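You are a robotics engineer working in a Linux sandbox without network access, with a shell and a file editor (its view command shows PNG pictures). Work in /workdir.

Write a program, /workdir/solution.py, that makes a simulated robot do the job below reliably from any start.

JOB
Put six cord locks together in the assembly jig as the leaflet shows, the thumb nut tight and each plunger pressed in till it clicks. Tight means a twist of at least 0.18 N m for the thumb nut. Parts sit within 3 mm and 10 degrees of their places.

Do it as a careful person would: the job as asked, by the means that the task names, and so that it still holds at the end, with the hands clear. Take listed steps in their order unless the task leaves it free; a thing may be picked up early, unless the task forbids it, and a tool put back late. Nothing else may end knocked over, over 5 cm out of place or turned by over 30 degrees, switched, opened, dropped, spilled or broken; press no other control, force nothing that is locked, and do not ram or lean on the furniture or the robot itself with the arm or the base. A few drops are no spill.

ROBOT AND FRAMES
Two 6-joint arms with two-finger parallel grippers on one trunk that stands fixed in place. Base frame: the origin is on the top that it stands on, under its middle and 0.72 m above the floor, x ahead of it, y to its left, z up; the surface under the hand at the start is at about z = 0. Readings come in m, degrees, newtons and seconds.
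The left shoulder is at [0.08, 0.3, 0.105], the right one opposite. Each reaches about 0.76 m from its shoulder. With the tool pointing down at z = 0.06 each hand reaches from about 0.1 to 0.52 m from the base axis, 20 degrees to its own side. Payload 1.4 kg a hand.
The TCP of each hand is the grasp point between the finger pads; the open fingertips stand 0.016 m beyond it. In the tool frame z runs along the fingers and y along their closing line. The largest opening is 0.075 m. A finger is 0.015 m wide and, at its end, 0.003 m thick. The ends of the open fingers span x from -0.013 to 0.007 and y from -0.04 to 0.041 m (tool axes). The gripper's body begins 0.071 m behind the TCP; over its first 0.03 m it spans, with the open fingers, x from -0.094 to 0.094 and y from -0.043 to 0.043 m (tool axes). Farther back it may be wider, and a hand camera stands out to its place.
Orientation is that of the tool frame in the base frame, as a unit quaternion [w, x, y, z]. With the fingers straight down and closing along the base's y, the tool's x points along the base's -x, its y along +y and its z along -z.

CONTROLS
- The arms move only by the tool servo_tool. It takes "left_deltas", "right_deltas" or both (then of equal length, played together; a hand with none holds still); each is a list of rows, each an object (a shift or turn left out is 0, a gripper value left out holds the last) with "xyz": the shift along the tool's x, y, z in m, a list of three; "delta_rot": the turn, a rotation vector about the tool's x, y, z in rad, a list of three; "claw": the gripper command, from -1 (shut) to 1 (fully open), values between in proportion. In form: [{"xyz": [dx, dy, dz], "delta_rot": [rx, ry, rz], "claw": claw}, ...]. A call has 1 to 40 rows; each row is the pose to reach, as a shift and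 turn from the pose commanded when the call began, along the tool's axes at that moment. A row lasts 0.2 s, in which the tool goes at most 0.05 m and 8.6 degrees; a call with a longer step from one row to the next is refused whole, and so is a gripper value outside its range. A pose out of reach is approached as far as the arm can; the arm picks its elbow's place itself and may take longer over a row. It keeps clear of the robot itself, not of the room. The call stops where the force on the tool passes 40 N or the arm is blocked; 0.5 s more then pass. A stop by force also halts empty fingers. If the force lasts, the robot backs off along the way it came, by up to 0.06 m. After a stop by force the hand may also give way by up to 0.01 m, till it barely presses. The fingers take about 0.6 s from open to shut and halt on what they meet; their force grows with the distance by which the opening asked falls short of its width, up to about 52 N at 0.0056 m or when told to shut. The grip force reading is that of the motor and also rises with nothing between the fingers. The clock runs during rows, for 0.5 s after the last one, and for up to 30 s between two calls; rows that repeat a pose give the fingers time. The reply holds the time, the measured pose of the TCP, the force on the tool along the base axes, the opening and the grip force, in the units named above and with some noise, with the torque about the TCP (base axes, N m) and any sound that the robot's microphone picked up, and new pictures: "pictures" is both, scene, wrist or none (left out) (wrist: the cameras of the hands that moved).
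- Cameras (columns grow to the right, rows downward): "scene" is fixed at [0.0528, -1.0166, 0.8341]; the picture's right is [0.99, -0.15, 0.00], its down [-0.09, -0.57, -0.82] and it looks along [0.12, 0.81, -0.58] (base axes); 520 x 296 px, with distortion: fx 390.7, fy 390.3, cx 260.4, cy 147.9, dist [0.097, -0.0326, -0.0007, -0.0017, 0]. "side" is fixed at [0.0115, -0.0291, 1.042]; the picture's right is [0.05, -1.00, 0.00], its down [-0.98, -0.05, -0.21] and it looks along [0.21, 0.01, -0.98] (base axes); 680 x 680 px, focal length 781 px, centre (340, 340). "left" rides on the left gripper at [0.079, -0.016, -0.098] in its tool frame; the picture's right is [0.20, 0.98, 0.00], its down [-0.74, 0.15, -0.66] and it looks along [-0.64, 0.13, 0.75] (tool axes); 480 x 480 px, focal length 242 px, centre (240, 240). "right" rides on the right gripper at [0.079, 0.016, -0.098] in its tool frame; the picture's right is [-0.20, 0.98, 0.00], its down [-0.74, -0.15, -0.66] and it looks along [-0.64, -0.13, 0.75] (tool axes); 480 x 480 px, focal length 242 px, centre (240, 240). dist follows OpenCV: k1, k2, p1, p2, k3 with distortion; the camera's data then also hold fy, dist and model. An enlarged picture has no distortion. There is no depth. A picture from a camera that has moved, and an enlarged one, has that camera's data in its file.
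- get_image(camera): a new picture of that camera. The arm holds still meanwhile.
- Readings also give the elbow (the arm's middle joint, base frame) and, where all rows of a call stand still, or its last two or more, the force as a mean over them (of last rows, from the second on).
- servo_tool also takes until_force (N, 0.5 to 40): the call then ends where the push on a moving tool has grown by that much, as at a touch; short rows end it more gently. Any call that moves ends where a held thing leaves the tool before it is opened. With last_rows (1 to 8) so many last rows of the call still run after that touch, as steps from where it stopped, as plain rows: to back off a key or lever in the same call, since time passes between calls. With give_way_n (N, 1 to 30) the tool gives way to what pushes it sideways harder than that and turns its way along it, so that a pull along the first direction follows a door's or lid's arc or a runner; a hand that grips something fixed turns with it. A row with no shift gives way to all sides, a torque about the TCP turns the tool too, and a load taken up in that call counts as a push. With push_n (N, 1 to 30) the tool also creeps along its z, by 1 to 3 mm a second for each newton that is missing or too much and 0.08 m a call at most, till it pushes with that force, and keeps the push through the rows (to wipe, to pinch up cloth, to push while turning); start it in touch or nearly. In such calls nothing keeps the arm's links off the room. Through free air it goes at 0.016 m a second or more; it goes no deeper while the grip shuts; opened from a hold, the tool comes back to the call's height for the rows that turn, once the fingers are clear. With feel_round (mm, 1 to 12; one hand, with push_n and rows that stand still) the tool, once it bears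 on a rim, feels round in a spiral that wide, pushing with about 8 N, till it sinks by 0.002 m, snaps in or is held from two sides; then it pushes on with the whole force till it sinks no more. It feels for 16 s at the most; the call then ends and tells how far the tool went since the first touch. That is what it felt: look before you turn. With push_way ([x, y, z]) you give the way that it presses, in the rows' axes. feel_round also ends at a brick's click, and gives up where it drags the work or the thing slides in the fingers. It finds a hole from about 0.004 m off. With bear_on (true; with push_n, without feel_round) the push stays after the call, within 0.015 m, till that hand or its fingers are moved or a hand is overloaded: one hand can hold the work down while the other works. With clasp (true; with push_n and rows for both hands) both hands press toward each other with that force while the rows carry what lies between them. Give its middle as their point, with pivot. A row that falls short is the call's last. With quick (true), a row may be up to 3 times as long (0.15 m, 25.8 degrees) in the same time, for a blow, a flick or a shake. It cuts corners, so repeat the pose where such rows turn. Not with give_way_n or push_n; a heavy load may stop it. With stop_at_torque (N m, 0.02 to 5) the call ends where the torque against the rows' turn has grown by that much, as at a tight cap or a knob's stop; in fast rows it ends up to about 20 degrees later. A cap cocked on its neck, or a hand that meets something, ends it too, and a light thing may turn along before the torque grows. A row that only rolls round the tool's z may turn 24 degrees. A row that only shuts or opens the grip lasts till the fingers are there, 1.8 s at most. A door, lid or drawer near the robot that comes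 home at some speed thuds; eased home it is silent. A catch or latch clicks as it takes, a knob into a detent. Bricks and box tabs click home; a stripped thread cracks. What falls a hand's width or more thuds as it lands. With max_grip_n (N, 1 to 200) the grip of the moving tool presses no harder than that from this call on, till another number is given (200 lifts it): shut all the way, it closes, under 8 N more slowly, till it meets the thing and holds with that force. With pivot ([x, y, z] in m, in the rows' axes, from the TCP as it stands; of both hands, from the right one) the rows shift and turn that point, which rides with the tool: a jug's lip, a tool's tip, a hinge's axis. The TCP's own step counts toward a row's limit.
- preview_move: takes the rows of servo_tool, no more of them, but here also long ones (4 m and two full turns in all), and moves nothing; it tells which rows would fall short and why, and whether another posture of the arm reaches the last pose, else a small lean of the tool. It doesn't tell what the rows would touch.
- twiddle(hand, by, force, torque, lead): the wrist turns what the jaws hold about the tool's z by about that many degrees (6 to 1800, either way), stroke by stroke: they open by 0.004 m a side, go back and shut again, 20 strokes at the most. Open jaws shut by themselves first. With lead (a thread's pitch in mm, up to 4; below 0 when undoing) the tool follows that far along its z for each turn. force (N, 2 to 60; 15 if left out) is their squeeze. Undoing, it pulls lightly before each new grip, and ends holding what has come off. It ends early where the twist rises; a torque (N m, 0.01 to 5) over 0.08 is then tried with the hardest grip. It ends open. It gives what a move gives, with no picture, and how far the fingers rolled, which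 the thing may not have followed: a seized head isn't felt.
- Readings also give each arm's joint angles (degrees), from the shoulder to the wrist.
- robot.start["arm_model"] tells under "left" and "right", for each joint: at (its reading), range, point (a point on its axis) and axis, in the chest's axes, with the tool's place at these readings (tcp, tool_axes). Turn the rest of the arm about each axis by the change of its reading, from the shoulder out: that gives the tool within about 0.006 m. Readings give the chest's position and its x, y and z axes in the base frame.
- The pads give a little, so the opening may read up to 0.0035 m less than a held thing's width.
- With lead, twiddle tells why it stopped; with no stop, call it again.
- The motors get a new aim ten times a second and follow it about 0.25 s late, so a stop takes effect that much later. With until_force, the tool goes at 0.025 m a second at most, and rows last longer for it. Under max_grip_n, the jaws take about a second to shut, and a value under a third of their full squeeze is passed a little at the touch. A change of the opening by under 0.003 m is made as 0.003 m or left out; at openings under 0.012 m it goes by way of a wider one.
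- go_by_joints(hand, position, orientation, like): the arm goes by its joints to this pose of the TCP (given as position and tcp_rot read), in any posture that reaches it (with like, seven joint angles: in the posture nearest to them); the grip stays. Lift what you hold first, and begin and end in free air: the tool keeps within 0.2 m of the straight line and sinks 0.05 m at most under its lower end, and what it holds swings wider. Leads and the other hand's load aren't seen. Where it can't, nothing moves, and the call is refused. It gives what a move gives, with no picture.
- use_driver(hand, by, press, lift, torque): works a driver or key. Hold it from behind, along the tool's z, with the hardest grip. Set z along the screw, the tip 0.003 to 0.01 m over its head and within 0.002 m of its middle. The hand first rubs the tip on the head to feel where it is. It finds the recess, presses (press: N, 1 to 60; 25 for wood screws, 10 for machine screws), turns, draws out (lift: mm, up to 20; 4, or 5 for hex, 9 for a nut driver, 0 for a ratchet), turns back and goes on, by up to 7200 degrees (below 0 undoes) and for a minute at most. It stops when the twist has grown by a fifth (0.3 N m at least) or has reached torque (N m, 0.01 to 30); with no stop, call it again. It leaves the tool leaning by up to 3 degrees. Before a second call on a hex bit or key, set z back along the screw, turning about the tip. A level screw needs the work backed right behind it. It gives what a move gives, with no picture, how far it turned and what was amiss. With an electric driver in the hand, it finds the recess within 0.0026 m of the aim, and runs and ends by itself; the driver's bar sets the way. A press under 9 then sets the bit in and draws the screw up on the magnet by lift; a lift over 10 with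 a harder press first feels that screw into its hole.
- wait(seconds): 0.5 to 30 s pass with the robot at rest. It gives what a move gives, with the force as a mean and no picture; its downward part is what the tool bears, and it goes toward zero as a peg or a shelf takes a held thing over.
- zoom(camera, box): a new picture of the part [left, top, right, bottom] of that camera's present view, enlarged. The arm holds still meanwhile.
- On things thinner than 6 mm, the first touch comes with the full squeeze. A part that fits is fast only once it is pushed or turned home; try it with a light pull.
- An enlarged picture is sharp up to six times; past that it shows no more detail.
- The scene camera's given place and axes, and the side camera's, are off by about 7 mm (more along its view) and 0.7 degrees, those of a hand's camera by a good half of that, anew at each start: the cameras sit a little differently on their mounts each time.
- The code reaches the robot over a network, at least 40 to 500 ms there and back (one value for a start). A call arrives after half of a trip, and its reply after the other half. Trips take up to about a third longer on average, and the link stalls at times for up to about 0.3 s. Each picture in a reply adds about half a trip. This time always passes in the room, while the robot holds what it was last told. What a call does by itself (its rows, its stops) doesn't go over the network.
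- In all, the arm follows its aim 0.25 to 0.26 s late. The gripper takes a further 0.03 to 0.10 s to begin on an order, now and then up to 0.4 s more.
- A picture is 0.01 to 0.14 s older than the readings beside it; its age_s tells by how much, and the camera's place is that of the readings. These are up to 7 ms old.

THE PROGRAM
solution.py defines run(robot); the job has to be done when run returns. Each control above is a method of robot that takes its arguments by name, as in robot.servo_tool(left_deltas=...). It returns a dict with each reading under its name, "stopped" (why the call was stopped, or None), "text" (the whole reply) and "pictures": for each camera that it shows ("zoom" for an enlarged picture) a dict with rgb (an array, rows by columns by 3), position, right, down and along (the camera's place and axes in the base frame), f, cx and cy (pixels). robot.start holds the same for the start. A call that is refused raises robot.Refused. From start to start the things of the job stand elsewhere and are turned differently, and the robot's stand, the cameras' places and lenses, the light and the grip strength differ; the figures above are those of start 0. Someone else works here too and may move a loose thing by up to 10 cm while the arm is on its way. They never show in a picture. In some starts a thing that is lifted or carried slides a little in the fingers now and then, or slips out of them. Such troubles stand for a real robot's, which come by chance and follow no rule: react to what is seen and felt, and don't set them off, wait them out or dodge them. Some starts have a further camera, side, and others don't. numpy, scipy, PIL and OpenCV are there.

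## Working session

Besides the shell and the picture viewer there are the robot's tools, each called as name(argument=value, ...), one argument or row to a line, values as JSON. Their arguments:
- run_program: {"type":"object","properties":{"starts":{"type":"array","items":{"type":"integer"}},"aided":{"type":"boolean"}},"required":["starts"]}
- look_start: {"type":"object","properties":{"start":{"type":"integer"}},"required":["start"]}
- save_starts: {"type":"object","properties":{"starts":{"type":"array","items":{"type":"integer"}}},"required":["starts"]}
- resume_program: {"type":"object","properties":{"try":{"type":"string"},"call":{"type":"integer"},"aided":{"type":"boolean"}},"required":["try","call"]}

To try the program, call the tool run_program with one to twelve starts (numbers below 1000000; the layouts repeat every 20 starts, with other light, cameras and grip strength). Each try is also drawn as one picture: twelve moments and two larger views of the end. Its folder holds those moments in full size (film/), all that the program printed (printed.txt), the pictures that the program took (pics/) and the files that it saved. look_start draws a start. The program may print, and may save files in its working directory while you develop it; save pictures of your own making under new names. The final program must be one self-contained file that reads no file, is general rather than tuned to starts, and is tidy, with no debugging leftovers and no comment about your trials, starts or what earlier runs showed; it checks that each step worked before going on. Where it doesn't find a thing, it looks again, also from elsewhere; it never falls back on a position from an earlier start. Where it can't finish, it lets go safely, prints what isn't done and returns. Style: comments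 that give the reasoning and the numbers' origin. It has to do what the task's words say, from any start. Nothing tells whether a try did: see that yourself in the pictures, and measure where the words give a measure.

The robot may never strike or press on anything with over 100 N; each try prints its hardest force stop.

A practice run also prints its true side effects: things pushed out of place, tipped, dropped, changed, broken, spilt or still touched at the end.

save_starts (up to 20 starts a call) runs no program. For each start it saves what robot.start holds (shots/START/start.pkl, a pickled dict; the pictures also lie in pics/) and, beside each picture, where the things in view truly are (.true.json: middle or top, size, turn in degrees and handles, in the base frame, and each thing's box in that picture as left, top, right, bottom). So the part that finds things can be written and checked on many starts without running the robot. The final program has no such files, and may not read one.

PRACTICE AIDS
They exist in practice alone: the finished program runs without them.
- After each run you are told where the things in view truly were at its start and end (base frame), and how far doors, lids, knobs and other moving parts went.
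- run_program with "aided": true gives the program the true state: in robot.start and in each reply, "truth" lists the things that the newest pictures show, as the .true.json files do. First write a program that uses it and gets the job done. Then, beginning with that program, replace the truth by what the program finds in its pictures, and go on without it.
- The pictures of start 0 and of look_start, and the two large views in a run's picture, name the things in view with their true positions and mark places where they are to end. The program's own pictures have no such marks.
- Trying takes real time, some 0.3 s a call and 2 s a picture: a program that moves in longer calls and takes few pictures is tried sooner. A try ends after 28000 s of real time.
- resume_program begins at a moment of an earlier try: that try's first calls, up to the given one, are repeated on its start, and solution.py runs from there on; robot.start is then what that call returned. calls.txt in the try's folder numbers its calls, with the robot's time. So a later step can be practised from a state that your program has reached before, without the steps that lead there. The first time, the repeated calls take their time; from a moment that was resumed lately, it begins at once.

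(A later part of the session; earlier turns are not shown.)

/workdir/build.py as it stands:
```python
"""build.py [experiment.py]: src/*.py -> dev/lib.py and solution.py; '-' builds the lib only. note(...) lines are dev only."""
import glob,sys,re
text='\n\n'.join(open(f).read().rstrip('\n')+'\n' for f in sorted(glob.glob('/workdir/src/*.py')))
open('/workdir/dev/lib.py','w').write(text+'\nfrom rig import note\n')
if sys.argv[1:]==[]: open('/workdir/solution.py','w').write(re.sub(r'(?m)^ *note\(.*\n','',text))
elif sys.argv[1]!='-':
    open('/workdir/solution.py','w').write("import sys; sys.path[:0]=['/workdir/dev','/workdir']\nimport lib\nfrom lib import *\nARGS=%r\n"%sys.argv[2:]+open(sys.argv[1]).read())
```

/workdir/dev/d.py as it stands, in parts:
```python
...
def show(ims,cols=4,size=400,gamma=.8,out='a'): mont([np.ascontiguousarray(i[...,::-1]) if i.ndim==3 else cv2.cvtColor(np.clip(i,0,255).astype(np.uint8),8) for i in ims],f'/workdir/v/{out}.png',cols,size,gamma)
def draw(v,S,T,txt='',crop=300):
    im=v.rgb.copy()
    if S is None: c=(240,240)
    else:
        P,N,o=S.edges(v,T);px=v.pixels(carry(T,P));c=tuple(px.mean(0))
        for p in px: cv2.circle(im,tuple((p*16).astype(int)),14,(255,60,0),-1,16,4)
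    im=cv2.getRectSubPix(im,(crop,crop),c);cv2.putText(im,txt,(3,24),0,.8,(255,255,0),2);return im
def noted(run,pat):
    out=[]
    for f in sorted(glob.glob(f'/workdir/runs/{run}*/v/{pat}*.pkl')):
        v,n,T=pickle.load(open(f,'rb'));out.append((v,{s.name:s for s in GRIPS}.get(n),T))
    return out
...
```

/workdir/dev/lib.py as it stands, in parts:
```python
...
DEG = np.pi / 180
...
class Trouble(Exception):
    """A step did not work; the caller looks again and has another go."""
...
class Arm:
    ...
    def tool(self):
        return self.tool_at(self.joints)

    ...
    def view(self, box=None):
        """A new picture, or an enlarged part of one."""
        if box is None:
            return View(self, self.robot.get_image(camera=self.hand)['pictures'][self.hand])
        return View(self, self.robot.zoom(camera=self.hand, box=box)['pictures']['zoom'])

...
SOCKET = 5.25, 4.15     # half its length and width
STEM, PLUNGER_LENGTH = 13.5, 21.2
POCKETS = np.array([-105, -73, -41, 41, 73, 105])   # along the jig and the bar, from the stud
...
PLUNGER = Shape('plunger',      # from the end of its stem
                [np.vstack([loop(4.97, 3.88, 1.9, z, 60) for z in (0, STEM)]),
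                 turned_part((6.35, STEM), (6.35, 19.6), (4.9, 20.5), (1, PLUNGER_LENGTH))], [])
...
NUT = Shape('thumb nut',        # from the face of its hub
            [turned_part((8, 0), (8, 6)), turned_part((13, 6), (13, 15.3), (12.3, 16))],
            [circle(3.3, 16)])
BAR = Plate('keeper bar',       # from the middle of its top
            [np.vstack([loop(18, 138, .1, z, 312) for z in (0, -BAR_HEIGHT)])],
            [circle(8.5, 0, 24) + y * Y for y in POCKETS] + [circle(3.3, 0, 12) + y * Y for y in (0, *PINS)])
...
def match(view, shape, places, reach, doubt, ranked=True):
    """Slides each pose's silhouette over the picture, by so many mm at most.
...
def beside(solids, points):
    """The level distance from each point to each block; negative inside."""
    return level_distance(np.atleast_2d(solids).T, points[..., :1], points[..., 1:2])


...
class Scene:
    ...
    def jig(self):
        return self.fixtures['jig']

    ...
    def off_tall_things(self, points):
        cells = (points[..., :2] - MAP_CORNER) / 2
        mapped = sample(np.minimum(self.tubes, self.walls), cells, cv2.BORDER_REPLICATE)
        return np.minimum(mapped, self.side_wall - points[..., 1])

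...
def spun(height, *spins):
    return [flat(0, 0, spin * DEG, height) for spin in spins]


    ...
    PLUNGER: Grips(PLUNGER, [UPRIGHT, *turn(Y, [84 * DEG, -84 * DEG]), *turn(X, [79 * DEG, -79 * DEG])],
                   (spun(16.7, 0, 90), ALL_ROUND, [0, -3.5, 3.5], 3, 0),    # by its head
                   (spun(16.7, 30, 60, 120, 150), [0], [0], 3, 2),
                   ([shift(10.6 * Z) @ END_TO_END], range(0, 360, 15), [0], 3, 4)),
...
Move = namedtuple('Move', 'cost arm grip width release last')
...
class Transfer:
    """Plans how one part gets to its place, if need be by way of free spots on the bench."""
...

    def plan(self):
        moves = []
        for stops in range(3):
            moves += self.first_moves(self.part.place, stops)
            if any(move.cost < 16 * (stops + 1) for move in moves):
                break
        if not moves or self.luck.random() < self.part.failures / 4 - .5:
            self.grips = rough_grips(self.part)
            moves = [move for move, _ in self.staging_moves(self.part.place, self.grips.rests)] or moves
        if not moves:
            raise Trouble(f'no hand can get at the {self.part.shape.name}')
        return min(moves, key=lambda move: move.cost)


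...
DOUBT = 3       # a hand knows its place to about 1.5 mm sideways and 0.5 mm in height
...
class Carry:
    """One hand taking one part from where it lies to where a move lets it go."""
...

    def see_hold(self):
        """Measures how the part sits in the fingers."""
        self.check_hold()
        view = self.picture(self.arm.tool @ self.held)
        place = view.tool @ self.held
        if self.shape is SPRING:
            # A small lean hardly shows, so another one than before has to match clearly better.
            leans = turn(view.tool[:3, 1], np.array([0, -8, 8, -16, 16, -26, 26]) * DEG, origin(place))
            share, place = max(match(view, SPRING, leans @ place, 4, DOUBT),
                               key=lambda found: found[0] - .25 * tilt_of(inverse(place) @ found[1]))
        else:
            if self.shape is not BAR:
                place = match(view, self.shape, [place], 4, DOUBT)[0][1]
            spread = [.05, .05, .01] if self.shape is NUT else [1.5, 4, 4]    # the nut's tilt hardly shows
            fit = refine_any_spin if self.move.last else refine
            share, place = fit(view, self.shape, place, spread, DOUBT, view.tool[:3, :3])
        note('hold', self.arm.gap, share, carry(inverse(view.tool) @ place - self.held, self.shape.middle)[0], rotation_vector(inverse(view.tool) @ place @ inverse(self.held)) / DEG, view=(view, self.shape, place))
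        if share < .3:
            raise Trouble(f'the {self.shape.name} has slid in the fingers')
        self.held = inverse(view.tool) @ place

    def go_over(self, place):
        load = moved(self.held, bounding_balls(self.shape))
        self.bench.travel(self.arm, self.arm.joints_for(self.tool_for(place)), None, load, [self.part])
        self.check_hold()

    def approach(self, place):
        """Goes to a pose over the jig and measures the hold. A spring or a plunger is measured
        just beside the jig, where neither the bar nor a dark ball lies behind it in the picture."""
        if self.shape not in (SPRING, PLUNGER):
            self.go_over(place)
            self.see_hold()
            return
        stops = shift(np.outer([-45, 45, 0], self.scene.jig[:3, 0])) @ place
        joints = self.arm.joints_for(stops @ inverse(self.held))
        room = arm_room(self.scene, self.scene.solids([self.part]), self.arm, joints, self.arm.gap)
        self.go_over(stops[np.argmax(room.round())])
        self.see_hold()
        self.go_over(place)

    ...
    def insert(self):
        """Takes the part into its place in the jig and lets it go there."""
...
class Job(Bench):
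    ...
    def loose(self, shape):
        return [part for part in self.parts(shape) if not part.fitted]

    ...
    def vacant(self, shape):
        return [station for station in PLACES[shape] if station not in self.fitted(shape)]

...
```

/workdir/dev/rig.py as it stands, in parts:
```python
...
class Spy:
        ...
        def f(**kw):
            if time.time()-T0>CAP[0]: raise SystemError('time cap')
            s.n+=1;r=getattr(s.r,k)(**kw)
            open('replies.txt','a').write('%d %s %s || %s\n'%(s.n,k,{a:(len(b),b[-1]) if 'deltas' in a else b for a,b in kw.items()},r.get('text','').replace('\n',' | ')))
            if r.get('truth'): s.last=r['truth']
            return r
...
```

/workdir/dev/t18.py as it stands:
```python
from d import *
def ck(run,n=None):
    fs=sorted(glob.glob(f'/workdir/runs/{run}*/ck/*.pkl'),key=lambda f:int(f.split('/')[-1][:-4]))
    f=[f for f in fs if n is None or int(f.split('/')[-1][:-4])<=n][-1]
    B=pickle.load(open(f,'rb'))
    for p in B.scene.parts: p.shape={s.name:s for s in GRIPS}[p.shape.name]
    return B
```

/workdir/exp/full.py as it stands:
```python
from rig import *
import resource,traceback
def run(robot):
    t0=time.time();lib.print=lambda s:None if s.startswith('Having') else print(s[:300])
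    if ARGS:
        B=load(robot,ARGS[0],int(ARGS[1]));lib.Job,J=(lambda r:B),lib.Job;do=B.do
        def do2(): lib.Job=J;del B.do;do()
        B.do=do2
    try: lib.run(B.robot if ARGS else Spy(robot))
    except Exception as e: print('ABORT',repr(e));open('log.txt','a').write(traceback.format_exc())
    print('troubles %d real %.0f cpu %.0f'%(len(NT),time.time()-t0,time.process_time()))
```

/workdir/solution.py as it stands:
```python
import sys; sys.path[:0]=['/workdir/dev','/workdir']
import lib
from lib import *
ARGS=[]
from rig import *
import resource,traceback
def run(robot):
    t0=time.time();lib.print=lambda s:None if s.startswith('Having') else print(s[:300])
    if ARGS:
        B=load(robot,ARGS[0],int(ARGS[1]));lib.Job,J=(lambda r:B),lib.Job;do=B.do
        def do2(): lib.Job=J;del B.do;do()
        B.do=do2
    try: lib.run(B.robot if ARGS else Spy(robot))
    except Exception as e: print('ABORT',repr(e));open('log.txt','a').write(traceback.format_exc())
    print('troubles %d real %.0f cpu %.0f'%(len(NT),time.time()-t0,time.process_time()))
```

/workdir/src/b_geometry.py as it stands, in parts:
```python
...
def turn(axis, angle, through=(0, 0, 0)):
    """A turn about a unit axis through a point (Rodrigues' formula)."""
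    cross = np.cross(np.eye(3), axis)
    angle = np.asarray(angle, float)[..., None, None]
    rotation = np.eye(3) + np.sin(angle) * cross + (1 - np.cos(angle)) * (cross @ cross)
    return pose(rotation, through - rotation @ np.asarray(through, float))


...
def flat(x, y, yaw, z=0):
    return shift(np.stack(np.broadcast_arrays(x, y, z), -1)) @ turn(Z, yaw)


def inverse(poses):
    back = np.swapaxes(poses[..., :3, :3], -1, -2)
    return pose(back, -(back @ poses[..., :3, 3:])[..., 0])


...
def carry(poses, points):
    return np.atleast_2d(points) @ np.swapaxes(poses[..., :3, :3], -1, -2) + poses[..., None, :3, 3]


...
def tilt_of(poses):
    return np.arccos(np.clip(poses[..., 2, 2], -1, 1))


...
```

```bash
cd /workdir && python3 - <<'EOF'
import sys;sys.path.insert(0,'dev');from ed import sub,cut
sub('j_',"if not moves or self.luck.random() < self.part.failures / 4 - .5:","if not moves or self.part.failures > 2 and not self.lies_free() and self.luck.random() < .4:")
sub('j_',"""    def plan(self):
        moves = []""","""    def lies_free(self):
        return min(beside(self.solids, self.part.middle).min(), self.scene.off_tall_things(self.part.middle) - 30) > 25

    def plan(self):
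        moves = []""")
sub('l_','''        else:
            if self.shape is not BAR:
                place = match(view, self.shape, [place], 4, DOUBT)[0][1]
            spread = [.05, .05, .01] if self.shape is NUT else [1.5, 4, 4]    # the nut's tilt hardly shows
            fit = refine_any_spin if self.move.last else refine
            share, place = fit(view, self.shape, place, spread, DOUBT, view.tool[:3, :3])
''','''        else:
            swings = turn(view.tool[:3, 1], np.arange(-90, 91, 15) * DEG, carry(place, HEAD * Z)[0]) @ place
            share, place = self.fit_hold(view, place)
            if self.shape is PLUNGER and share < .6:    # a knock swings it about its round head
                share, place = max((self.fit_hold(view, swing) for swing in swings), key=lambda fit: fit[0])
''')
sub('l_','''    def see_hold(self):''','''    def fit_hold(self, view, place):
        if self.shape is not BAR:
            place = match(view, self.shape, [place], 4, DOUBT)[0][1]
        spread = [.05, .05, .01] if self.shape is NUT else [1.5, 4, 4]    # the nut's tilt hardly shows
        fit = refine_any_spin if self.move.last else refine
        return fit(view, self.shape, place, spread, DOUBT, view.tool[:3, :3])

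    def see_hold(self):''')
sub('l_','''        self.see_hold()
        self.go_over(place)
''','''        self.see_hold()
        if tilt_of(self.held) < 145 * DEG:
            raise Trouble(f'the {self.shape.name} has swung in the fingers')
        self.go_over(place)
''')
sub('g_',"STEM, PLUNGER_LENGTH = 13.5, 21.2","STEM, HEAD, PLUNGER_LENGTH = 13.5, 16.7, 21.2   # along a plunger: to its head, the head's middle, its top")
sub('j_',"spun(16.7, 0, 90)","spun(HEAD, 0, 90)")
sub('j_',"spun(16.7, 30,","spun(HEAD, 30,")
EOF
python3 build.py exp/full.py; cd dev; cat > t27.py <<'EOF'
from t18 import *
ims=[]
for n in ('0843_hold','0851_hold','0864_hold','1343_hold'):
    v,S,T=noted('034_start204',n)[0];t=time.time()
    if n=='0843_hold': H=inverse(v.tool)@T
    if n<'1': T=v.tool@H
    c=Carry.__new__(Carry);c.shape=PLUNGER;c.move=Move(0,0,0,0,0,n<'1')
    swings=turn(v.tool[:3,1],np.arange(-90,91,15)*DEG,carry(T,HEAD*Z)[0])@T
    F=[c.fit_hold(v,s) for s in swings];print(np.round([f[0] for f in F],2),time.time()-t)
    sh,P=max(F,key=lambda f:f[0])
    ims.append(draw(v,S,P,'%.2f %.0f'%(sh,tilt_of(inverse(v.tool)@P)/DEG),300))
show(ims,4,260,.5)
B=ck('034_start201',1138);p=B.loose(PLUNGER)[0]
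goals=[(B.scene.jig@flat(0,B.vacant(PLUNGER)[0],y*DEG,23.4),0) for y in (90,270)]
print(Transfer(B.scene,B.arms,p,goals,B.luck).lies_free())
EOF
python3 t27.py; cd ..; (setsid nohup sh -c 'while true; do echo $(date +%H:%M) $(free -m | awk "/Mem/{print \$3}") $(pgrep -c python); sleep 120; done' > /tmp/mem.log 2>&1 &)
```

```text
[0.14 0.24 0.33 0.6  0.7  0.95 0.94 0.93 0.5  0.52 0.5  0.53 0.58] 2.3890786170959473
[0.51 0.53 0.8  1.   1.   0.73 0.3  0.45 0.44 0.38 0.37 0.41 0.38] 2.416257381439209
[0.7  0.96 1.   0.84 0.64 0.28 0.25 0.23 0.2  0.19 0.16 0.16 0.19] 2.388338088989258
[0.28 0.24 0.39 0.48 0.56 0.85 0.62 0.44 0.21 0.16 0.13 0.13 0.13] 0.5138065814971924
True
```

View /workdir/v/a.png

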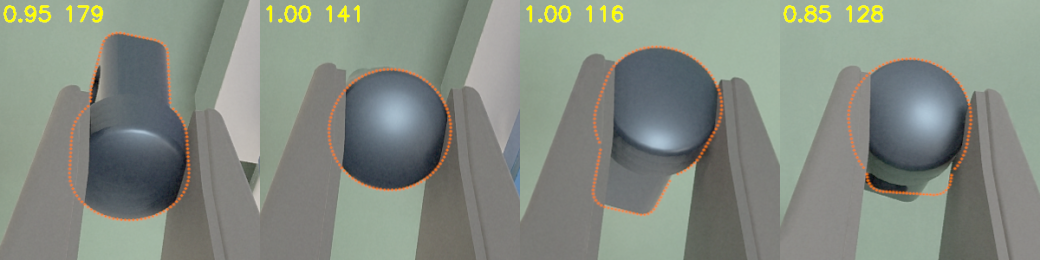

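run_program(
  starts=[206,207,208,209,210,211],
  aided=true,
)

```text
start 206: the program ran to its end; ended at 1706 s after 1254 calls; force stops 0; side effects: none; picture: runs/035_start206/film.png
truly, at the start (base frame, m): keeper bar middle [0.465, 0.068, 0.006], turned -87.0 degrees; cord lock ball middle [0.196, 0.295, 0.01], turned 89.0 degrees; small spring middle [0.518, -0.144, 0.005], turned -97.0 degrees; cord lock ball middle [0.355, 0.436, 0.01], turned 101.0 degrees; small spring middle [0.417, 0.196, 0.005], turned 83.0 degrees; cord lock ball middle [0.422, 0.369, 0.01], turned -98.0 degrees; small spring middle [0.348, 0.11, 0.005], turned 12.0 degrees; cord lock ball middle [0.457, 0.29, 0.01], turned 85.0 degrees; small spring middle [0.409, 0.138, 0.005], turned 174.0 degrees; cord lock ball middle [0.471, 0.247, 0.01], turned 130.0 degrees; small spring middle [0.203, 0.037, 0.005], turned 50.0 degrees; cord lock ball middle [0.432, -0.129, 0.01], turned -89.0 degrees; small spring middle [0.195, 0.003, 0.005], turned -122.0 degrees; thumb nut middle [0.154, -0.046, 0.008], turned -67.0 degrees; loose plunger middle [0.174, 0.156, 0.006], turned -90.0 degrees; loose plunger middle [0.168, -0.106, 0.006], turned 41.0 degrees
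truly, at the end (base frame, m): keeper bar middle [0.27, 0.122, 0.024], turned -90.0 degrees; cord lock ball middle [0.27, 0.227, 0.019], turned 89.0 degrees; small spring middle [0.27, 0.228, 0.016], turned 76.0 degrees; cord lock ball middle [0.27, 0.049, 0.019], turned 88.0 degrees; small spring middle [0.27, 0.194, 0.016], turned -105.0 degrees; cord lock ball middle [0.27, 0.081, 0.019], turned 90.0 degrees; small spring middle [0.271, 0.08, 0.016], turned -155.0 degrees; cord lock ball middle [0.27, 0.195, 0.019], turned -90.0 degrees; small spring middle [0.27, 0.165, 0.016], turned 16.0 degrees; cord lock ball middle [0.27, 0.163, 0.019], turned 90.0 degrees; small spring middle [0.27, 0.049, 0.016], turned -80.0 degrees; cord lock ball middle [0.27, 0.017, 0.019], turned -90.0 degrees; small spring middle [0.27, 0.018, 0.016], turned -42.0 degrees; thumb nut middle [0.27, 0.122, 0.038], turned 160.0 degrees; loose plunger middle [0.27, 0.081, 0.032], turned -89.0 degrees; loose plunger middle [0.27, 0.163, 0.032], turned -90.0 degrees
All six cord locks are put together.
troubles 2 real 1965 cpu 99

start 207: the program ran to its end; ended at 1322 s after 1062 calls; force stops 0; side effects: none; picture: runs/035_start207/film.png
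truly, at the start (base frame, m): keeper bar middle [0.44, 0.148, 0.006], turned -90.0 degrees; cord lock ball middle [0.311, 0.053, 0.01], turned 68.0 degrees; small spring middle [0.32, -0.113, 0.005], turned -120.0 degrees; cord lock ball middle [0.343, 0.38, 0.01], turned -151.0 degrees; cord lock ball middle [0.474, -0.021, 0.01], turned -96.0 degrees; small spring middle [0.443, -0.215, 0.005], turned 127.0 degrees; cord lock ball middle [0.225, 0.29, 0.01], turned -93.0 degrees; cord lock ball middle [0.218, 0.03, 0.01], turned 176.0 degrees; small spring middle [0.326, 0.089, 0.005], turned -117.0 degrees; cord lock ball middle [0.455, -0.113, 0.01], turned -152.0 degrees; small spring middle [0.503, -0.12, 0.005], turned 31.0 degrees; thumb nut middle [0.13, 0.049, 0.008], turned 103.0 degrees; loose plunger middle [0.195, -0.101, 0.006], turned -30.0 degrees; loose plunger middle [0.206, -0.026, 0.006], turned 119.0 degrees; loose plunger middle [0.498, 0.084, 0.006], turned 54.0 degrees; loose plunger middle [0.155, -0.214, 0.006], turned -148.0 degrees
truly, at the end (base frame, m): keeper bar middle [0.269, 0.022, 0.024], turned -90.0 degrees; cord lock ball middle [0.27, 0.063, 0.019], turned 90.0 degrees; small spring middle [0.27, -0.084, 0.016], turned -133.0 degrees; cord lock ball middle [0.27, 0.127, 0.019], turned 89.0 degrees; cord lock ball middle [0.27, -0.05, 0.019], turned -89.0 degrees; cord lock ball middle [0.27, 0.096, 0.019], turned 90.0 degrees; cord lock ball middle [0.27, -0.018, 0.019], turned 90.0 degrees; small spring middle [0.271, 0.096, 0.016], turned -57.0 degrees; cord lock ball middle [0.27, -0.082, 0.019], turned -89.0 degrees; small spring middle [0.27, -0.017, 0.016], turned -15.0 degrees; thumb nut middle [0.27, 0.022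, 0.038], turned 26.0 degrees; loose plunger middle [0.27, -0.082, 0.032], turned -89.0 degrees; loose plunger middle [0.27, -0.018, 0.032], turned 90.0 degrees; loose plunger middle [0.27, 0.063, 0.032], turned -90.0 degrees; loose plunger middle [0.27, -0.05, 0.032], turned -88.0 degrees; loose plunger middle [0.27, 0.096, 0.032], turned 90.0 degrees
All six cord locks are put together.
troubles 0 real 1593 cpu 77

start 208: the program ran to its end; ended at 2237 s after 1413 calls; force stops 0; side effects: none; picture: runs/035_start208/film.png
truly, at the start (base frame, m): keeper bar middle [0.431, 0.173, 0.006], turned -94.0 degrees; cord lock ball middle [0.288, 0.272, 0.01], turned 92.0 degrees; small spring middle [0.149, -0.083, 0.005], turned 97.0 degrees; cord lock ball middle [0.491, 0.153, 0.01], turned -6.0 degrees; cord lock ball middle [0.352, 0.294, 0.01], turned 133.0 degrees; cord lock ball middle [0.323, -0.101, 0.01], turned 74.0 degrees; cord lock ball middle [0.186, -0.143, 0.01], turned 135.0 degrees; small spring middle [0.496, -0.174, 0.005], turned -9.0 degrees; cord lock ball middle [0.307, 0.09, 0.01], turned -131.0 degrees; thumb nut middle [0.109, -0.139, 0.008], turned 117.0 degrees; loose plunger middle [0.298, 0.202, 0.006], turned 172.0 degrees; loose plunger middle [0.453, 0.008, 0.006], turned -166.0 degrees; loose plunger middle [0.247, -0.168, 0.006], turned -1.0 degrees; loose plunger middle [0.187, 0.035, 0.006], turned -120.0 degrees; loose plunger middle [0.442, -0.054, 0.006], turned -118.0 degrees; loose plunger middle [0.199, -0.082, 0.006], turned -87.0 degrees
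truly, at the end (base frame, m): keeper bar middle [0.27, 0.023, 0.024], turned 90.0 degrees; cord lock ball middle [0.27, 0.128, 0.019], turned -90.0 degrees; small spring middle [0.27, -0.048, 0.016], turned -136.0 degrees; cord lock ball middle [0.27, -0.018, 0.019], turned -88.0 degrees; cord lock ball middle [0.27, 0.064, 0.019], turned 90.0 degrees; cord lock ball middle [0.27, -0.082, 0.019], turned 90.0 degrees; cord lock ball middle [0.27, -0.05, 0.019], turned -90.0 degrees; cord lock ball middle [0.27, 0.096, 0.019], turned 90.0 degrees; thumb nut middle [0.27, 0.023, 0.038], turned 9.0 degrees; loose plunger middle [0.27, 0.128, 0.032], turned -89.0 degrees; loose plunger middle [0.27, 0.064, 0.032], turned -90.0 degrees; loose plunger middle [0.27, -0.05, 0.032], turned 89.0 degrees; loose plunger middle [0.27, 0.096, 0.032], turned 90.0 degrees; loose plunger middle [0.27, -0.018, 0.032], turned 92.0 degrees; loose plunger middle [0.27, -0.082, 0.032], turned -90.0 degrees; sample tube middle [0.245, -0.351, 0.033], turned -31.0 degrees
All six cord locks are put together.
troubles 5 real 2417 cpu 105

start 209: the program ran to its end; ended at 1498 s after 1086 calls; force stops 0; side effects: none; picture: runs/035_start209/film.png
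truly, at the start (base frame, m): keeper bar middle [0.44, 0.248, 0.006], turned -90.0 degrees; cord lock ball middle [0.196, 0.238, 0.01], turned -35.0 degrees; small spring middle [0.32, 0.239, 0.005], turned 78.0 degrees; cord lock ball middle [0.194, 0.315, 0.01], turned 47.0 degrees; cord lock ball middle [0.24, 0.382, 0.01], turned -103.0 degrees; small spring middle [0.439, -0.128, 0.005], turned 19.0 degrees; cord lock ball middle [0.398, 0.152, 0.01], turned 90.0 degrees; cord lock ball middle [0.222, -0.119, 0.01], turned -174.0 degrees; cord lock ball middle [0.493, 0.204, 0.01], turned -42.0 degrees; thumb nut middle [0.456, 0.041, 0.008], turned 157.0 degrees; loose plunger middle [0.397, 0.241, 0.006], turned 51.0 degrees; loose plunger middle [0.329, 0.136, 0.006], turned 27.0 degrees; loose plunger middle [0.304, -0.001, 0.006], turned 82.0 degrees; loose plunger middle [0.22, -0.005, 0.006], turned -53.0 degrees; loose plunger middle [0.32, 0.175, 0.006], turned 117.0 degrees; loose plunger middle [0.513, -0.134, 0.006], turned -179.0 degrees
truly, at the end (base frame, m): keeper bar middle [0.27, 0.122, 0.024], turned 90.0 degrees; cord lock ball middle [0.27, 0.227, 0.019], turned -90.0 degrees; cord lock ball middle [0.27, 0.195, 0.019], turned -89.0 degrees; cord lock ball middle [0.27, 0.081, 0.019], turned 90.0 degrees; cord lock ball middle [0.27, 0.163, 0.019], turned 91.0 degrees; cord lock ball middle [0.27, 0.017, 0.019], turned -91.0 degrees; cord lock ball middle [0.27, 0.049, 0.019], turned 91.0 degrees; thumb nut middle [0.27, 0.123, 0.038], turned -27.0 degrees; loose plunger middle [0.27, 0.163, 0.032], turned 91.0 degrees; loose plunger middle [0.27, 0.195, 0.032], turned 91.0 degrees; loose plunger middle [0.27, 0.017, 0.032], turned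 89.0 degrees; loose plunger middle [0.27, 0.049, 0.032], turned -89.0 degrees; loose plunger middle [0.27, 0.227, 0.032], turned -90.0 degrees; loose plunger middle [0.27, 0.081, 0.032], turned -90.0 degrees; sample tube middle [0.245, -0.251, 0.033], turned -31.0 degrees; sample tube middle [0.311, -0.251, 0.033], turned 0.0 degrees
All six cord locks are put together.
troubles 1 real 1763 cpu 94

start 210: the program ran to its end; ended at 1624 s after 1058 calls; force stops 0; side effects: none; picture: runs/035_start210/film.png
truly, at the start (base frame, m): keeper bar middle [0.483, 0.28, 0.006], turned 90.0 degrees; cord lock ball middle [0.147, 0.147, 0.01], turned 175.0 degrees; cord lock ball middle [0.493, 0.095, 0.01], turned -173.0 degrees; cord lock ball middle [0.31, 0.187, 0.01], turned 127.0 degrees; cord lock ball middle [0.429, 0.181, 0.01], turned -73.0 degrees; small spring middle [0.503, -0.098, 0.005], turned 23.0 degrees; cord lock ball middle [0.291, 0.281, 0.01], turned 91.0 degrees; small spring middle [0.43, 0.112, 0.005], turned 134.0 degrees; cord lock ball middle [0.173, -0.064, 0.01], turned 175.0 degrees; thumb nut middle [0.196, 0.104, 0.008], turned -138.0 degrees; loose plunger middle [0.429, 0.277, 0.006], turned -114.0 degrees; loose plunger middle [0.49, -0.14, 0.006], turned -155.0 degrees; loose plunger middle [0.143, 0.033, 0.006], turned -133.0 degrees; loose plunger middle [0.256, -0.131, 0.006], turned -156.0 degrees; loose plunger middle [0.469, -0.051, 0.006], turned 72.0 degrees; loose plunger middle [0.488, -0.194, 0.006], turned 168.0 degrees
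truly, at the end (base frame, m): keeper bar middle [0.269, 0.072, 0.024], turned -90.0 degrees; cord lock ball middle [0.27, 0.031, 0.019], turned 89.0 degrees; cord lock ball middle [0.27, 0.113, 0.019], turned 89.0 degrees; cord lock ball middle [0.27, 0.177, 0.019], turned 89.0 degrees; cord lock ball middle [0.27, -0.001, 0.019], turned -90.0 degrees; small spring middle [0.27, -0.001, 0.016], turned -141.0 degrees; cord lock ball middle [0.27, 0.145, 0.019], turned -91.0 degrees; cord lock ball middle [0.27, -0.033, 0.019], turned -91.0 degrees; thumb nut middle [0.27, 0.072, 0.038], turned -92.0 degrees; loose plunger middle [0.27, 0.145, 0.032], turned 89.0 degrees; loose plunger middle [0.27, 0.031, 0.032], turned 90.0 degrees; loose plunger middle [0.27, -0.033, 0.032], turned 89.0 degrees; loose plunger middle [0.27, 0.177, 0.032], turned 90.0 degrees; loose plunger middle [0.27, -0.001, 0.032], turned 90.0 degrees; loose plunger middle [0.27, 0.113, 0.032], turned 89.0 degrees; sample tube middle [0.245, -0.301, 0.033], turned -31.0 degrees
All six cord locks are put together.
troubles 0 real 1860 cpu 83

start 211: the program ran to its end; ended at 1856 s after 1270 calls; force stops 0; side effects: none; picture: runs/035_start211/film.png
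truly, at the start (base frame, m): keeper bar middle [0.44, 0.148, 0.006], turned -90.0 degrees; cord lock ball middle [0.307, 0.104, 0.01], turned 173.0 degrees; small spring middle [0.496, 0.088, 0.005], turned -96.0 degrees; cord lock ball middle [0.499, 0.267, 0.01], turned 146.0 degrees; small spring middle [0.37, 0.138, 0.01], turned -22.0 degrees; cord lock ball middle [0.328, 0.053, 0.01], turned -110.0 degrees; small spring middle [0.487, -0.171, 0.005], turned 123.0 degrees; cord lock ball middle [0.204, 0.002, 0.01], turned 157.0 degrees; small spring middle [0.498, 0.131, 0.005], turned -155.0 degrees; cord lock ball middle [0.218, 0.213, 0.01], turned 65.0 degrees; cord lock ball middle [0.259, 0.282, 0.01], turned 72.0 degrees; small spring middle [0.488, 0.003, 0.005], turned -56.0 degrees; thumb nut middle [0.168, -0.086, 0.008], turned 40.0 degrees; loose plunger middle [0.09, 0.011, 0.006], turned 162.0 degrees; loose plunger middle [0.125, -0.092, 0.006], turned -95.0 degrees; loose plunger middle [0.17, -0.193, 0.006], turned -22.0 degrees
truly, at the end (base frame, m): keeper bar middle [0.27, 0.022, 0.024], turned -90.0 degrees; cord lock ball middle [0.27, 0.095, 0.019], turned 90.0 degrees; small spring middle [0.27, 0.095, 0.016], turned -67.0 degrees; cord lock ball middle [0.27, -0.082, 0.019], turned 91.0 degrees; cord lock ball middle [0.27, 0.063, 0.019], turned 90.0 degrees; cord lock ball middle [0.27, -0.018, 0.019], turned -91.0 degrees; cord lock ball middle [0.27, -0.05, 0.019], turned -90.0 degrees; cord lock ball middle [0.27, 0.127, 0.019], turned -90.0 degrees; small spring middle [0.271, -0.051, 0.016], turned -123.0 degrees; thumb nut middle [0.27, 0.022, 0.038], turned 158.0 degrees; loose plunger middle [0.27, 0.095, 0.032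], turned -90.0 degrees; loose plunger middle [0.27, -0.05, 0.032], turned -90.0 degrees; loose plunger middle [0.27, -0.082, 0.032], turned 91.0 degrees; loose plunger middle [0.27, 0.063, 0.032], turned -90.0 degrees; loose plunger middle [0.27, -0.018, 0.032], turned 89.0 degrees; loose plunger middle [0.27, 0.127, 0.032], turned 90.0 degrees
All six cord locks are put together.
troubles 9 real 2073 cpu 123
```

```bash
cd /workdir; awk 'NR%4==0' /tmp/mem.log | tr '\n' ';'; echo; grep TROUBLE runs/035*/log.txt | sed 's/runs.035_start//;s/.log.txt//'; cp -r src src_bak_035
```

```text
206:645 TROUBLE the spring isn't where it was
206:868 TROUBLE the left arm was held up
208:396 TROUBLE the thumb nut doesn't go in
208:440 TROUBLE the thumb nut doesn't go in
208:473 TROUBLE the thumb nut doesn't go in
208:629 TROUBLE something is in the way of the left hand
208:727 TROUBLE the spring isn't where it was
209:358 TROUBLE the thumb nut doesn't go in
211:624 TROUBLE the fingers don't have the spring
211:639 TROUBLE the fingers don't have the spring
211:1013 TROUBLE something is in the way of the right hand
211:1023 TROUBLE something is in the way of the right hand
211:1165 TROUBLE something is in the way of the right hand
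211:1175 TROUBLE something is in the way of the right hand
211:1193 TROUBLE the plunger hasn't stayed as it was put
211:1213 TROUBLE the plunger hasn't stayed as it was put
211:1229 TROUBLE the plunger hasn't stayed as it was put
```

run_program(
  starts=[212,213,214,215,216,217,218,219],
  aided=true,
)

```text
start 212: the program ran to its end; ended at 1659 s after 1264 calls; force stops 1, the hardest at 41 N; side effects: none; picture: runs/036_start212/film.png
truly, at the start (base frame, m): keeper bar middle [0.39, 0.098, 0.006], turned -90.0 degrees; cord lock ball middle [0.465, 0.237, 0.01], turned 68.0 degrees; cord lock ball middle [0.311, 0.264, 0.01], turned -1.0 degrees; small spring middle [0.14, -0.01, 0.005], turned -97.0 degrees; cord lock ball middle [0.071, 0.117, 0.01], turned 143.0 degrees; small spring middle [0.256, 0.066, 0.005], turned -168.0 degrees; cord lock ball middle [0.208, 0.163, 0.01], turned -3.0 degrees; cord lock ball middle [0.042, -0.121, 0.01], turned 46.0 degrees; small spring middle [0.153, -0.054, 0.005], turned 127.0 degrees; cord lock ball middle [0.263, 0.119, 0.01], turned 94.0 degrees; small spring middle [0.402, -0.095, 0.005], turned -71.0 degrees; thumb nut middle [0.431, -0.266, 0.008], turned -55.0 degrees; loose plunger middle [0.193, -0.26, 0.006], turned -87.0 degrees; loose plunger middle [0.26, -0.004, 0.006], turned 113.0 degrees; loose plunger middle [0.44, 0.042, 0.006], turned -5.0 degrees; loose plunger middle [0.253, -0.052, 0.006], turned -93.0 degrees
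truly, at the end (base frame, m): keeper bar middle [0.221, -0.028, 0.024], turned -90.0 degrees; cord lock ball middle [0.22, -0.101, 0.02], turned -90.0 degrees; cord lock ball middle [0.22, -0.069, 0.019], turned -90.0 degrees; small spring middle [0.22, 0.012, 0.016], turned -4.0 degrees; cord lock ball middle [0.22, 0.013, 0.019], turned 89.0 degrees; small spring middle [0.22, 0.076, 0.016], turned 110.0 degrees; cord lock ball middle [0.22, 0.045, 0.019], turned -91.0 degrees; small spring middle [0.22, -0.134, 0.016], turned -24.0 degrees; cord lock ball middle [0.22, -0.133, 0.019], turned 90.0 degrees; small spring middle [0.22, -0.068, 0.016], turned 78.0 degrees; cord lock ball middle [0.22, 0.077, 0.019], turned 91.0 degrees; small spring middle [0.219, -0.102, 0.017], turned 102.0 degrees; thumb nut middle [0.22, -0.027, 0.038], turned -62.0 degrees; loose plunger middle [0.22, 0.077, 0.032], turned -89.0 degrees; loose plunger middle [0.22, 0.045, 0.032], turned -91.0 degrees; loose plunger middle [0.44, 0.042, 0.006], turned -5.0 degrees
ABORT ValueError('list.remove(x): x not in list')
troubles 2 real 1981 cpu 99

start 213: the program ran to its end; ended at 1910 s after 1339 calls; force stops 0; side effects: none; picture: runs/036_start213/film.png
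truly, at the start (base frame, m): keeper bar middle [0.44, 0.148, 0.006], turned -90.0 degrees; cord lock ball middle [0.394, 0.101, 0.01], turned -92.0 degrees; cord lock ball middle [0.494, 0.243, 0.01], turned 100.0 degrees; small spring middle [0.437, -0.135, 0.005], turned -56.0 degrees; cord lock ball middle [0.502, 0.117, 0.01], turned -15.0 degrees; small spring middle [0.304, -0.211, 0.005], turned 102.0 degrees; cord lock ball middle [0.171, 0.123, 0.01], turned -109.0 degrees; small spring middle [0.314, 0.177, 0.005], turned -150.0 degrees; cord lock ball middle [0.309, 0.075, 0.01], turned 176.0 degrees; small spring middle [0.427, -0.208, 0.004], turned 93.0 degrees; cord lock ball middle [0.139, -0.122, 0.01], turned -52.0 degrees; small spring middle [0.48, -0.178, 0.005], turned 63.0 degrees; thumb nut middle [0.488, -0.218, 0.008], turned -136.0 degrees; loose plunger middle [0.208, 0.283, 0.006], turned -149.0 degrees; loose plunger middle [0.503, 0.026, 0.006], turned 68.0 degrees; loose plunger middle [0.198, -0.083, 0.006], turned 64.0 degrees
truly, at the end (base frame, m): keeper bar middle [0.27, 0.022, 0.024], turned 90.0 degrees; cord lock ball middle [0.27, -0.019, 0.019], turned -89.0 degrees; cord lock ball middle [0.27, 0.127, 0.019], turned -91.0 degrees; small spring middle [0.271, -0.019, 0.016], turned 96.0 degrees; cord lock ball middle [0.27, -0.051, 0.019], turned -89.0 degrees; small spring middle [0.27, -0.084, 0.016], turned 74.0 degrees; cord lock ball middle [0.27, 0.095, 0.019], turned -91.0 degrees; small spring middle [0.269, 0.127, 0.016], turned 46.0 degrees; cord lock ball middle [0.27, 0.063, 0.019], turned 88.0 degrees; small spring middle [0.27, 0.096, 0.016], turned -124.0 degrees; cord lock ball middle [0.27, -0.083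, 0.019], turned -90.0 degrees; small spring middle [0.27, 0.065, 0.016], turned 33.0 degrees; thumb nut middle [0.27, 0.023, 0.038], turned -167.0 degrees; loose plunger middle [0.27, 0.095, 0.032], turned 89.0 degrees; loose plunger middle [0.27, -0.051, 0.032], turned 92.0 degrees; loose plunger middle [0.27, 0.063, 0.032], turned -92.0 degrees
All six cord locks are put together.
troubles 5 real 2263 cpu 107

start 214: the program ran to its end; ended at 1643 s after 1339 calls; force stops 0; side effects: none; picture: runs/036_start214/film.png
truly, at the start (base frame, m): keeper bar middle [0.438, 0.184, 0.006], turned -89.0 degrees; cord lock ball middle [0.49, 0.199, 0.01], turned 130.0 degrees; cord lock ball middle [0.387, 0.033, 0.01], turned 85.0 degrees; small spring middle [0.474, -0.097, 0.005], turned 37.0 degrees; cord lock ball middle [0.241, 0.244, 0.01], turned 178.0 degrees; cord lock ball middle [0.16, -0.01, 0.01], turned 82.0 degrees; cord lock ball middle [0.495, 0.074, 0.01], turned 149.0 degrees; cord lock ball middle [0.297, 0.259, 0.01], turned -169.0 degrees; thumb nut middle [0.134, -0.144, 0.008], turned 137.0 degrees; loose plunger middle [0.309, -0.03, 0.006], turned 162.0 degrees; loose plunger middle [0.47, -0.185, 0.006], turned -9.0 degrees; loose plunger middle [0.444, -0.005, 0.006], turned -149.0 degrees; loose plunger middle [0.21, -0.146, 0.006], turned -152.0 degrees; loose plunger middle [0.309, 0.048, 0.006], turned 106.0 degrees; loose plunger middle [0.198, 0.056, 0.006], turned -75.0 degrees; sample tube middle [0.377, -0.282, 0.033], turned 47.0 degrees
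truly, at the end (base frame, m): keeper bar middle [0.27, 0.023, 0.024], turned 90.0 degrees; cord lock ball middle [0.27, -0.083, 0.019], turned 89.0 degrees; cord lock ball middle [0.27, 0.064, 0.019], turned 90.0 degrees; small spring middle [0.27, 0.064, 0.016], turned -8.0 degrees; cord lock ball middle [0.27, 0.096, 0.019], turned 92.0 degrees; cord lock ball middle [0.27, -0.018, 0.019], turned 91.0 degrees; cord lock ball middle [0.27, -0.051, 0.019], turned -90.0 degrees; cord lock ball middle [0.27, 0.127, 0.019], turned 89.0 degrees; thumb nut middle [0.27, 0.023, 0.038], turned 153.0 degrees; loose plunger middle [0.27, -0.051, 0.032], turned -90.0 degrees; loose plunger middle [0.27, -0.083, 0.032], turned -91.0 degrees; loose plunger middle [0.27, 0.064, 0.032], turned -90.0 degrees; loose plunger middle [0.27, -0.018, 0.032], turned -89.0 degrees; loose plunger middle [0.27, 0.127, 0.032], turned 89.0 degrees; loose plunger middle [0.27, 0.096, 0.032], turned 93.0 degrees; sample tube middle [0.245, -0.351, 0.033], turned -31.0 degrees
All six cord locks are put together.
troubles 2 real 2065 cpu 105

start 215: the program ran to its end; ended at 1596 s after 1171 calls; force stops 0; side effects: none; picture: runs/036_start215/film.png
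truly, at the start (base frame, m): keeper bar middle [0.39, 0.148, 0.006], turned -90.0 degrees; cord lock ball middle [0.15, 0.098, 0.01], turned 45.0 degrees; small spring middle [0.315, 0.248, 0.01], turned -121.0 degrees; cord lock ball middle [0.161, 0.034, 0.01], turned -102.0 degrees; small spring middle [0.262, 0.119, 0.005], turned 134.0 degrees; cord lock ball middle [0.187, 0.207, 0.01], turned 101.0 degrees; small spring middle [0.45, 0.031, 0.005], turned 8.0 degrees; cord lock ball middle [0.12, 0.051, 0.01], turned 162.0 degrees; small spring middle [0.441, 0.058, 0.005], turned -57.0 degrees; cord lock ball middle [0.26, -0.069, 0.01], turned -176.0 degrees; small spring middle [0.399, -0.117, 0.005], turned 87.0 degrees; cord lock ball middle [0.09, -0.054, 0.01], turned -40.0 degrees; small spring middle [0.405, -0.074, 0.005], turned 153.0 degrees; thumb nut middle [0.438, -0.197, 0.008], turned -133.0 degrees; loose plunger middle [0.348, 0.342, 0.006], turned -29.0 degrees; loose plunger middle [0.417, -0.024, 0.006], turned -82.0 degrees
truly, at the end (base frame, m): keeper bar middle [0.22, 0.022, 0.024], turned -90.0 degrees; cord lock ball middle [0.22, 0.095, 0.019], turned 87.0 degrees; small spring middle [0.219, 0.094, 0.016], turned 47.0 degrees; cord lock ball middle [0.22, 0.063, 0.019], turned -90.0 degrees; small spring middle [0.221, 0.128, 0.016], turned 30.0 degrees; cord lock ball middle [0.22, 0.127, 0.019], turned 89.0 degrees; small spring middle [0.22, -0.021, 0.016], turned 64.0 degrees; cord lock ball middle [0.22, -0.019, 0.019], turned -92.0 degrees; small spring middle [0.22, 0.062, 0.016], turned -13.0 degrees; cord lock ball middle [0.22, -0.083, 0.019], turned -90.0 degrees; cord lock ball middle [0.22, -0.051, 0.019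], turned -90.0 degrees; small spring middle [0.22, -0.084, 0.016], turned -42.0 degrees; thumb nut middle [0.22, 0.022, 0.038], turned -169.0 degrees; loose plunger middle [0.22, -0.019, 0.032], turned 88.0 degrees; loose plunger middle [0.22, 0.095, 0.032], turned 87.0 degrees; loose plunger middle [0.22, 0.063, 0.032], turned 89.0 degrees
All six cord locks are put together.
troubles 2 real 1923 cpu 96

start 216: the program ran to its end; ended at 1060 s after 706 calls; force stops 0; side effects: none; picture: runs/036_start216/film.png
truly, at the start (base frame, m): keeper bar middle [0.44, 0.148, 0.006], turned -90.0 degrees; cord lock ball middle [0.312, 0.209, 0.01], turned 114.0 degrees; small spring middle [0.497, -0.193, 0.005], turned 39.0 degrees; cord lock ball middle [0.413, 0.321, 0.01], turned 140.0 degrees; small spring middle [0.447, -0.179, 0.005], turned -103.0 degrees; cord lock ball middle [0.225, 0.077, 0.01], turned -161.0 degrees; cord lock ball middle [0.344, 0.021, 0.01], turned -24.0 degrees; cord lock ball middle [0.451, -0.035, 0.01], turned -170.0 degrees; cord lock ball middle [0.158, 0.049, 0.01], turned -89.0 degrees; thumb nut middle [0.153, -0.172, 0.008], turned -83.0 degrees; loose plunger middle [0.261, 0.28, 0.006], turned 160.0 degrees; loose plunger middle [0.2, -0.042, 0.006], turned 131.0 degrees; loose plunger middle [0.448, -0.072, 0.006], turned 152.0 degrees; loose plunger middle [0.48, -0.226, 0.006], turned 116.0 degrees; loose plunger middle [0.499, -0.093, 0.006], turned -31.0 degrees; loose plunger middle [0.235, -0.217, 0.006], turned -108.0 degrees
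truly, at the end (base frame, m): keeper bar middle [0.27, 0.023, 0.024], turned 90.0 degrees; cord lock ball middle [0.27, 0.128, 0.019], turned 90.0 degrees; small spring middle [0.27, 0.096, 0.016], turned 16.0 degrees; cord lock ball middle [0.27, -0.082, 0.019], turned 90.0 degrees; small spring middle [0.27, 0.064, 0.016], turned -134.0 degrees; cord lock ball middle [0.27, 0.064, 0.019], turned 89.0 degrees; small spring middle [0.27, -0.017, 0.016], turned -129.0 degrees; cord lock ball middle [0.27, -0.018, 0.019], turned -90.0 degrees; small spring middle [0.27, -0.049, 0.016], turned 102.0 degrees; cord lock ball middle [0.27, -0.05, 0.019], turned -91.0 degrees; small spring middle [0.27, -0.084, 0.016], turned -38.0 degrees; cord lock ball middle [0.27, 0.096, 0.019], turned -90.0 degrees; small spring middle [0.282, -0.124, 0.01], turned 163.0 degrees; thumb nut middle [0.27, 0.023, 0.038], turned -38.0 degrees; loose plunger middle [0.261, 0.28, 0.006], turned 160.0 degrees; loose plunger middle [0.2, -0.042, 0.006], turned 131.0 degrees
ABORT SystemError('time cap')
troubles 10 real 1290 cpu 80

start 217: the program ran to its end; ended at 1636 s after 1246 calls; force stops 0; side effects: none; picture: runs/036_start217/film.png
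truly, at the start (base frame, m): keeper bar middle [0.439, 0.17, 0.006], turned -88.0 degrees; cord lock ball middle [0.21, 0.06, 0.01], turned 50.0 degrees; cord lock ball middle [0.233, 0.23, 0.01], turned 80.0 degrees; small spring middle [0.483, 0.098, 0.005], turned -51.0 degrees; cord lock ball middle [0.311, -0.164, 0.01], turned 95.0 degrees; small spring middle [0.519, -0.226, 0.005], turned -87.0 degrees; cord lock ball middle [0.317, 0.072, 0.01], turned 95.0 degrees; cord lock ball middle [0.204, 0.114, 0.01], turned 130.0 degrees; cord lock ball middle [0.143, -0.075, 0.01], turned 57.0 degrees; small spring middle [0.399, 0.006, 0.004], turned -7.0 degrees; thumb nut middle [0.145, -0.155, 0.008], turned -116.0 degrees; loose plunger middle [0.347, 0.032, 0.006], turned 140.0 degrees; loose plunger middle [0.472, -0.093, 0.006], turned 161.0 degrees; loose plunger middle [0.473, -0.19, 0.006], turned -117.0 degrees; loose plunger middle [0.499, 0.176, 0.006], turned 176.0 degrees; loose plunger middle [0.436, -0.032, 0.006], turned -134.0 degrees
truly, at the end (base frame, m): keeper bar middle [0.27, 0.023, 0.024], turned 90.0 degrees; cord lock ball middle [0.27, 0.064, 0.019], turned 90.0 degrees; cord lock ball middle [0.27, -0.018, 0.019], turned -90.0 degrees; small spring middle [0.271, 0.062, 0.016], turned 160.0 degrees; cord lock ball middle [0.27, -0.05, 0.019], turned 90.0 degrees; small spring middle [0.271, -0.082, 0.016], turned -112.0 degrees; cord lock ball middle [0.27, 0.096, 0.019], turned 90.0 degrees; cord lock ball middle [0.27, 0.128, 0.019], turned 89.0 degrees; cord lock ball middle [0.27, -0.082, 0.019], turned 90.0 degrees; small spring middle [0.271, 0.128, 0.016], turned -136.0 degrees; thumb nut middle [0.27, 0.023, 0.038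], turned -86.0 degrees; loose plunger middle [0.27, 0.096, 0.032], turned -90.0 degrees; loose plunger middle [0.27, 0.064, 0.032], turned -90.0 degrees; loose plunger middle [0.27, -0.082, 0.032], turned -91.0 degrees; loose plunger middle [0.27, -0.05, 0.032], turned 90.0 degrees; loose plunger middle [0.27, -0.018, 0.032], turned -90.0 degrees
All six cord locks are put together.
troubles 1 real 2032 cpu 108

start 218: the program ran to its end; ended at 1601 s after 1220 calls; force stops 0; side effects: none; picture: runs/036_start218/film.png
truly, at the start (base frame, m): keeper bar middle [0.403, 0.134, 0.006], turned 89.0 degrees; cord lock ball middle [0.182, 0.362, 0.01], turned 91.0 degrees; small spring middle [0.331, 0.183, 0.01], turned -65.0 degrees; cord lock ball middle [0.13, 0.212, 0.01], turned 100.0 degrees; cord lock ball middle [0.325, 0.077, 0.009], turned -5.0 degrees; cord lock ball middle [0.433, -0.125, 0.01], turned -52.0 degrees; cord lock ball middle [0.425, -0.044, 0.01], turned -11.0 degrees; cord lock ball middle [0.257, 0.059, 0.01], turned -58.0 degrees; thumb nut middle [0.21, -0.173, 0.008], turned -43.0 degrees; loose plunger middle [0.446, 0.199, 0.006], turned -111.0 degrees; loose plunger middle [0.102, -0.105, 0.006], turned -123.0 degrees; loose plunger middle [0.149, 0.155, 0.006], turned 94.0 degrees; loose plunger middle [0.134, -0.035, 0.006], turned 85.0 degrees; loose plunger middle [0.393, -0.159, 0.006], turned 24.0 degrees; loose plunger middle [0.164, -0.09, 0.006], turned -19.0 degrees; sample tube middle [0.393, -0.3, 0.033], turned 94.0 degrees
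truly, at the end (base frame, m): keeper bar middle [0.22, 0.072, 0.024], turned 90.0 degrees; cord lock ball middle [0.22, 0.177, 0.019], turned -91.0 degrees; cord lock ball middle [0.22, 0.145, 0.019], turned 91.0 degrees; cord lock ball middle [0.22, 0.113, 0.019], turned 91.0 degrees; cord lock ball middle [0.22, -0.001, 0.019], turned -91.0 degrees; cord lock ball middle [0.22, -0.033, 0.019], turned 90.0 degrees; cord lock ball middle [0.22, 0.031, 0.019], turned -91.0 degrees; thumb nut middle [0.22, 0.073, 0.038], turned -29.0 degrees; loose plunger middle [0.22, 0.177, 0.032], turned 89.0 degrees; loose plunger middle [0.22, -0.001, 0.032], turned -91.0 degrees; loose plunger middle [0.22, 0.113, 0.032], turned 91.0 degrees; loose plunger middle [0.22, -0.033, 0.032], turned -88.0 degrees; loose plunger middle [0.22, 0.031, 0.032], turned -91.0 degrees; loose plunger middle [0.22, 0.145, 0.032], turned -89.0 degrees; sample tube middle [0.261, -0.301, 0.033], turned 0.0 degrees; sample tube middle [0.327, -0.301, 0.033], turned -125.0 degrees
All six cord locks are put together.
troubles 1 real 1946 cpu 102

start 219: the program ran to its end; ended at 1703 s after 1215 calls; force stops 0; side effects: none; picture: runs/036_start219/film.png
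truly, at the start (base frame, m): keeper bar middle [0.419, 0.113, 0.006], turned -92.0 degrees; cord lock ball middle [0.488, -0.126, 0.01], turned 115.0 degrees; small spring middle [0.479, 0.02, 0.005], turned -12.0 degrees; cord lock ball middle [0.159, 0.04, 0.01], turned -174.0 degrees; cord lock ball middle [0.323, -0.156, 0.01], turned -102.0 degrees; small spring middle [0.396, -0.074, 0.005], turned -110.0 degrees; cord lock ball middle [0.247, 0.223, 0.01], turned 14.0 degrees; small spring middle [0.302, -0.267, 0.005], turned 90.0 degrees; cord lock ball middle [0.268, -0.264, 0.01], turned 0.0 degrees; cord lock ball middle [0.441, -0.076, 0.01], turned -111.0 degrees; small spring middle [0.329, -0.317, 0.005], turned 174.0 degrees; thumb nut middle [0.23, -0.189, 0.008], turned -105.0 degrees; loose plunger middle [0.488, -0.201, 0.006], turned -130.0 degrees; loose plunger middle [0.179, -0.326, 0.006], turned 171.0 degrees; loose plunger middle [0.31, -0.202, 0.006], turned -176.0 degrees; loose plunger middle [0.198, -0.146, 0.006], turned 18.0 degrees
truly, at the end (base frame, m): keeper bar middle [0.27, -0.078, 0.024], turned -90.0 degrees; cord lock ball middle [0.27, -0.119, 0.019], turned 89.0 degrees; small spring middle [0.27, -0.007, 0.016], turned 40.0 degrees; cord lock ball middle [0.27, -0.005, 0.019], turned 88.0 degrees; cord lock ball middle [0.27, -0.151, 0.019], turned -90.0 degrees; small spring middle [0.27, -0.037, 0.016], turned -7.0 degrees; cord lock ball middle [0.27, 0.027, 0.019], turned -90.0 degrees; small spring middle [0.271, -0.183, 0.016], turned 75.0 degrees; cord lock ball middle [0.27, -0.183, 0.019], turned 90.0 degrees; cord lock ball middle [0.27, -0.037, 0.019], turned -91.0 degrees; small spring middle [0.27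, -0.119, 0.016], turned -144.0 degrees; thumb nut middle [0.27, -0.078, 0.038], turned -147.0 degrees; loose plunger middle [0.27, -0.183, 0.032], turned -90.0 degrees; loose plunger middle [0.27, -0.005, 0.032], turned -92.0 degrees; loose plunger middle [0.27, 0.027, 0.032], turned -90.0 degrees; loose plunger middle [0.27, -0.151, 0.032], turned 90.0 degrees
All six cord locks are put together.
troubles 1 real 2046 cpu 105
```

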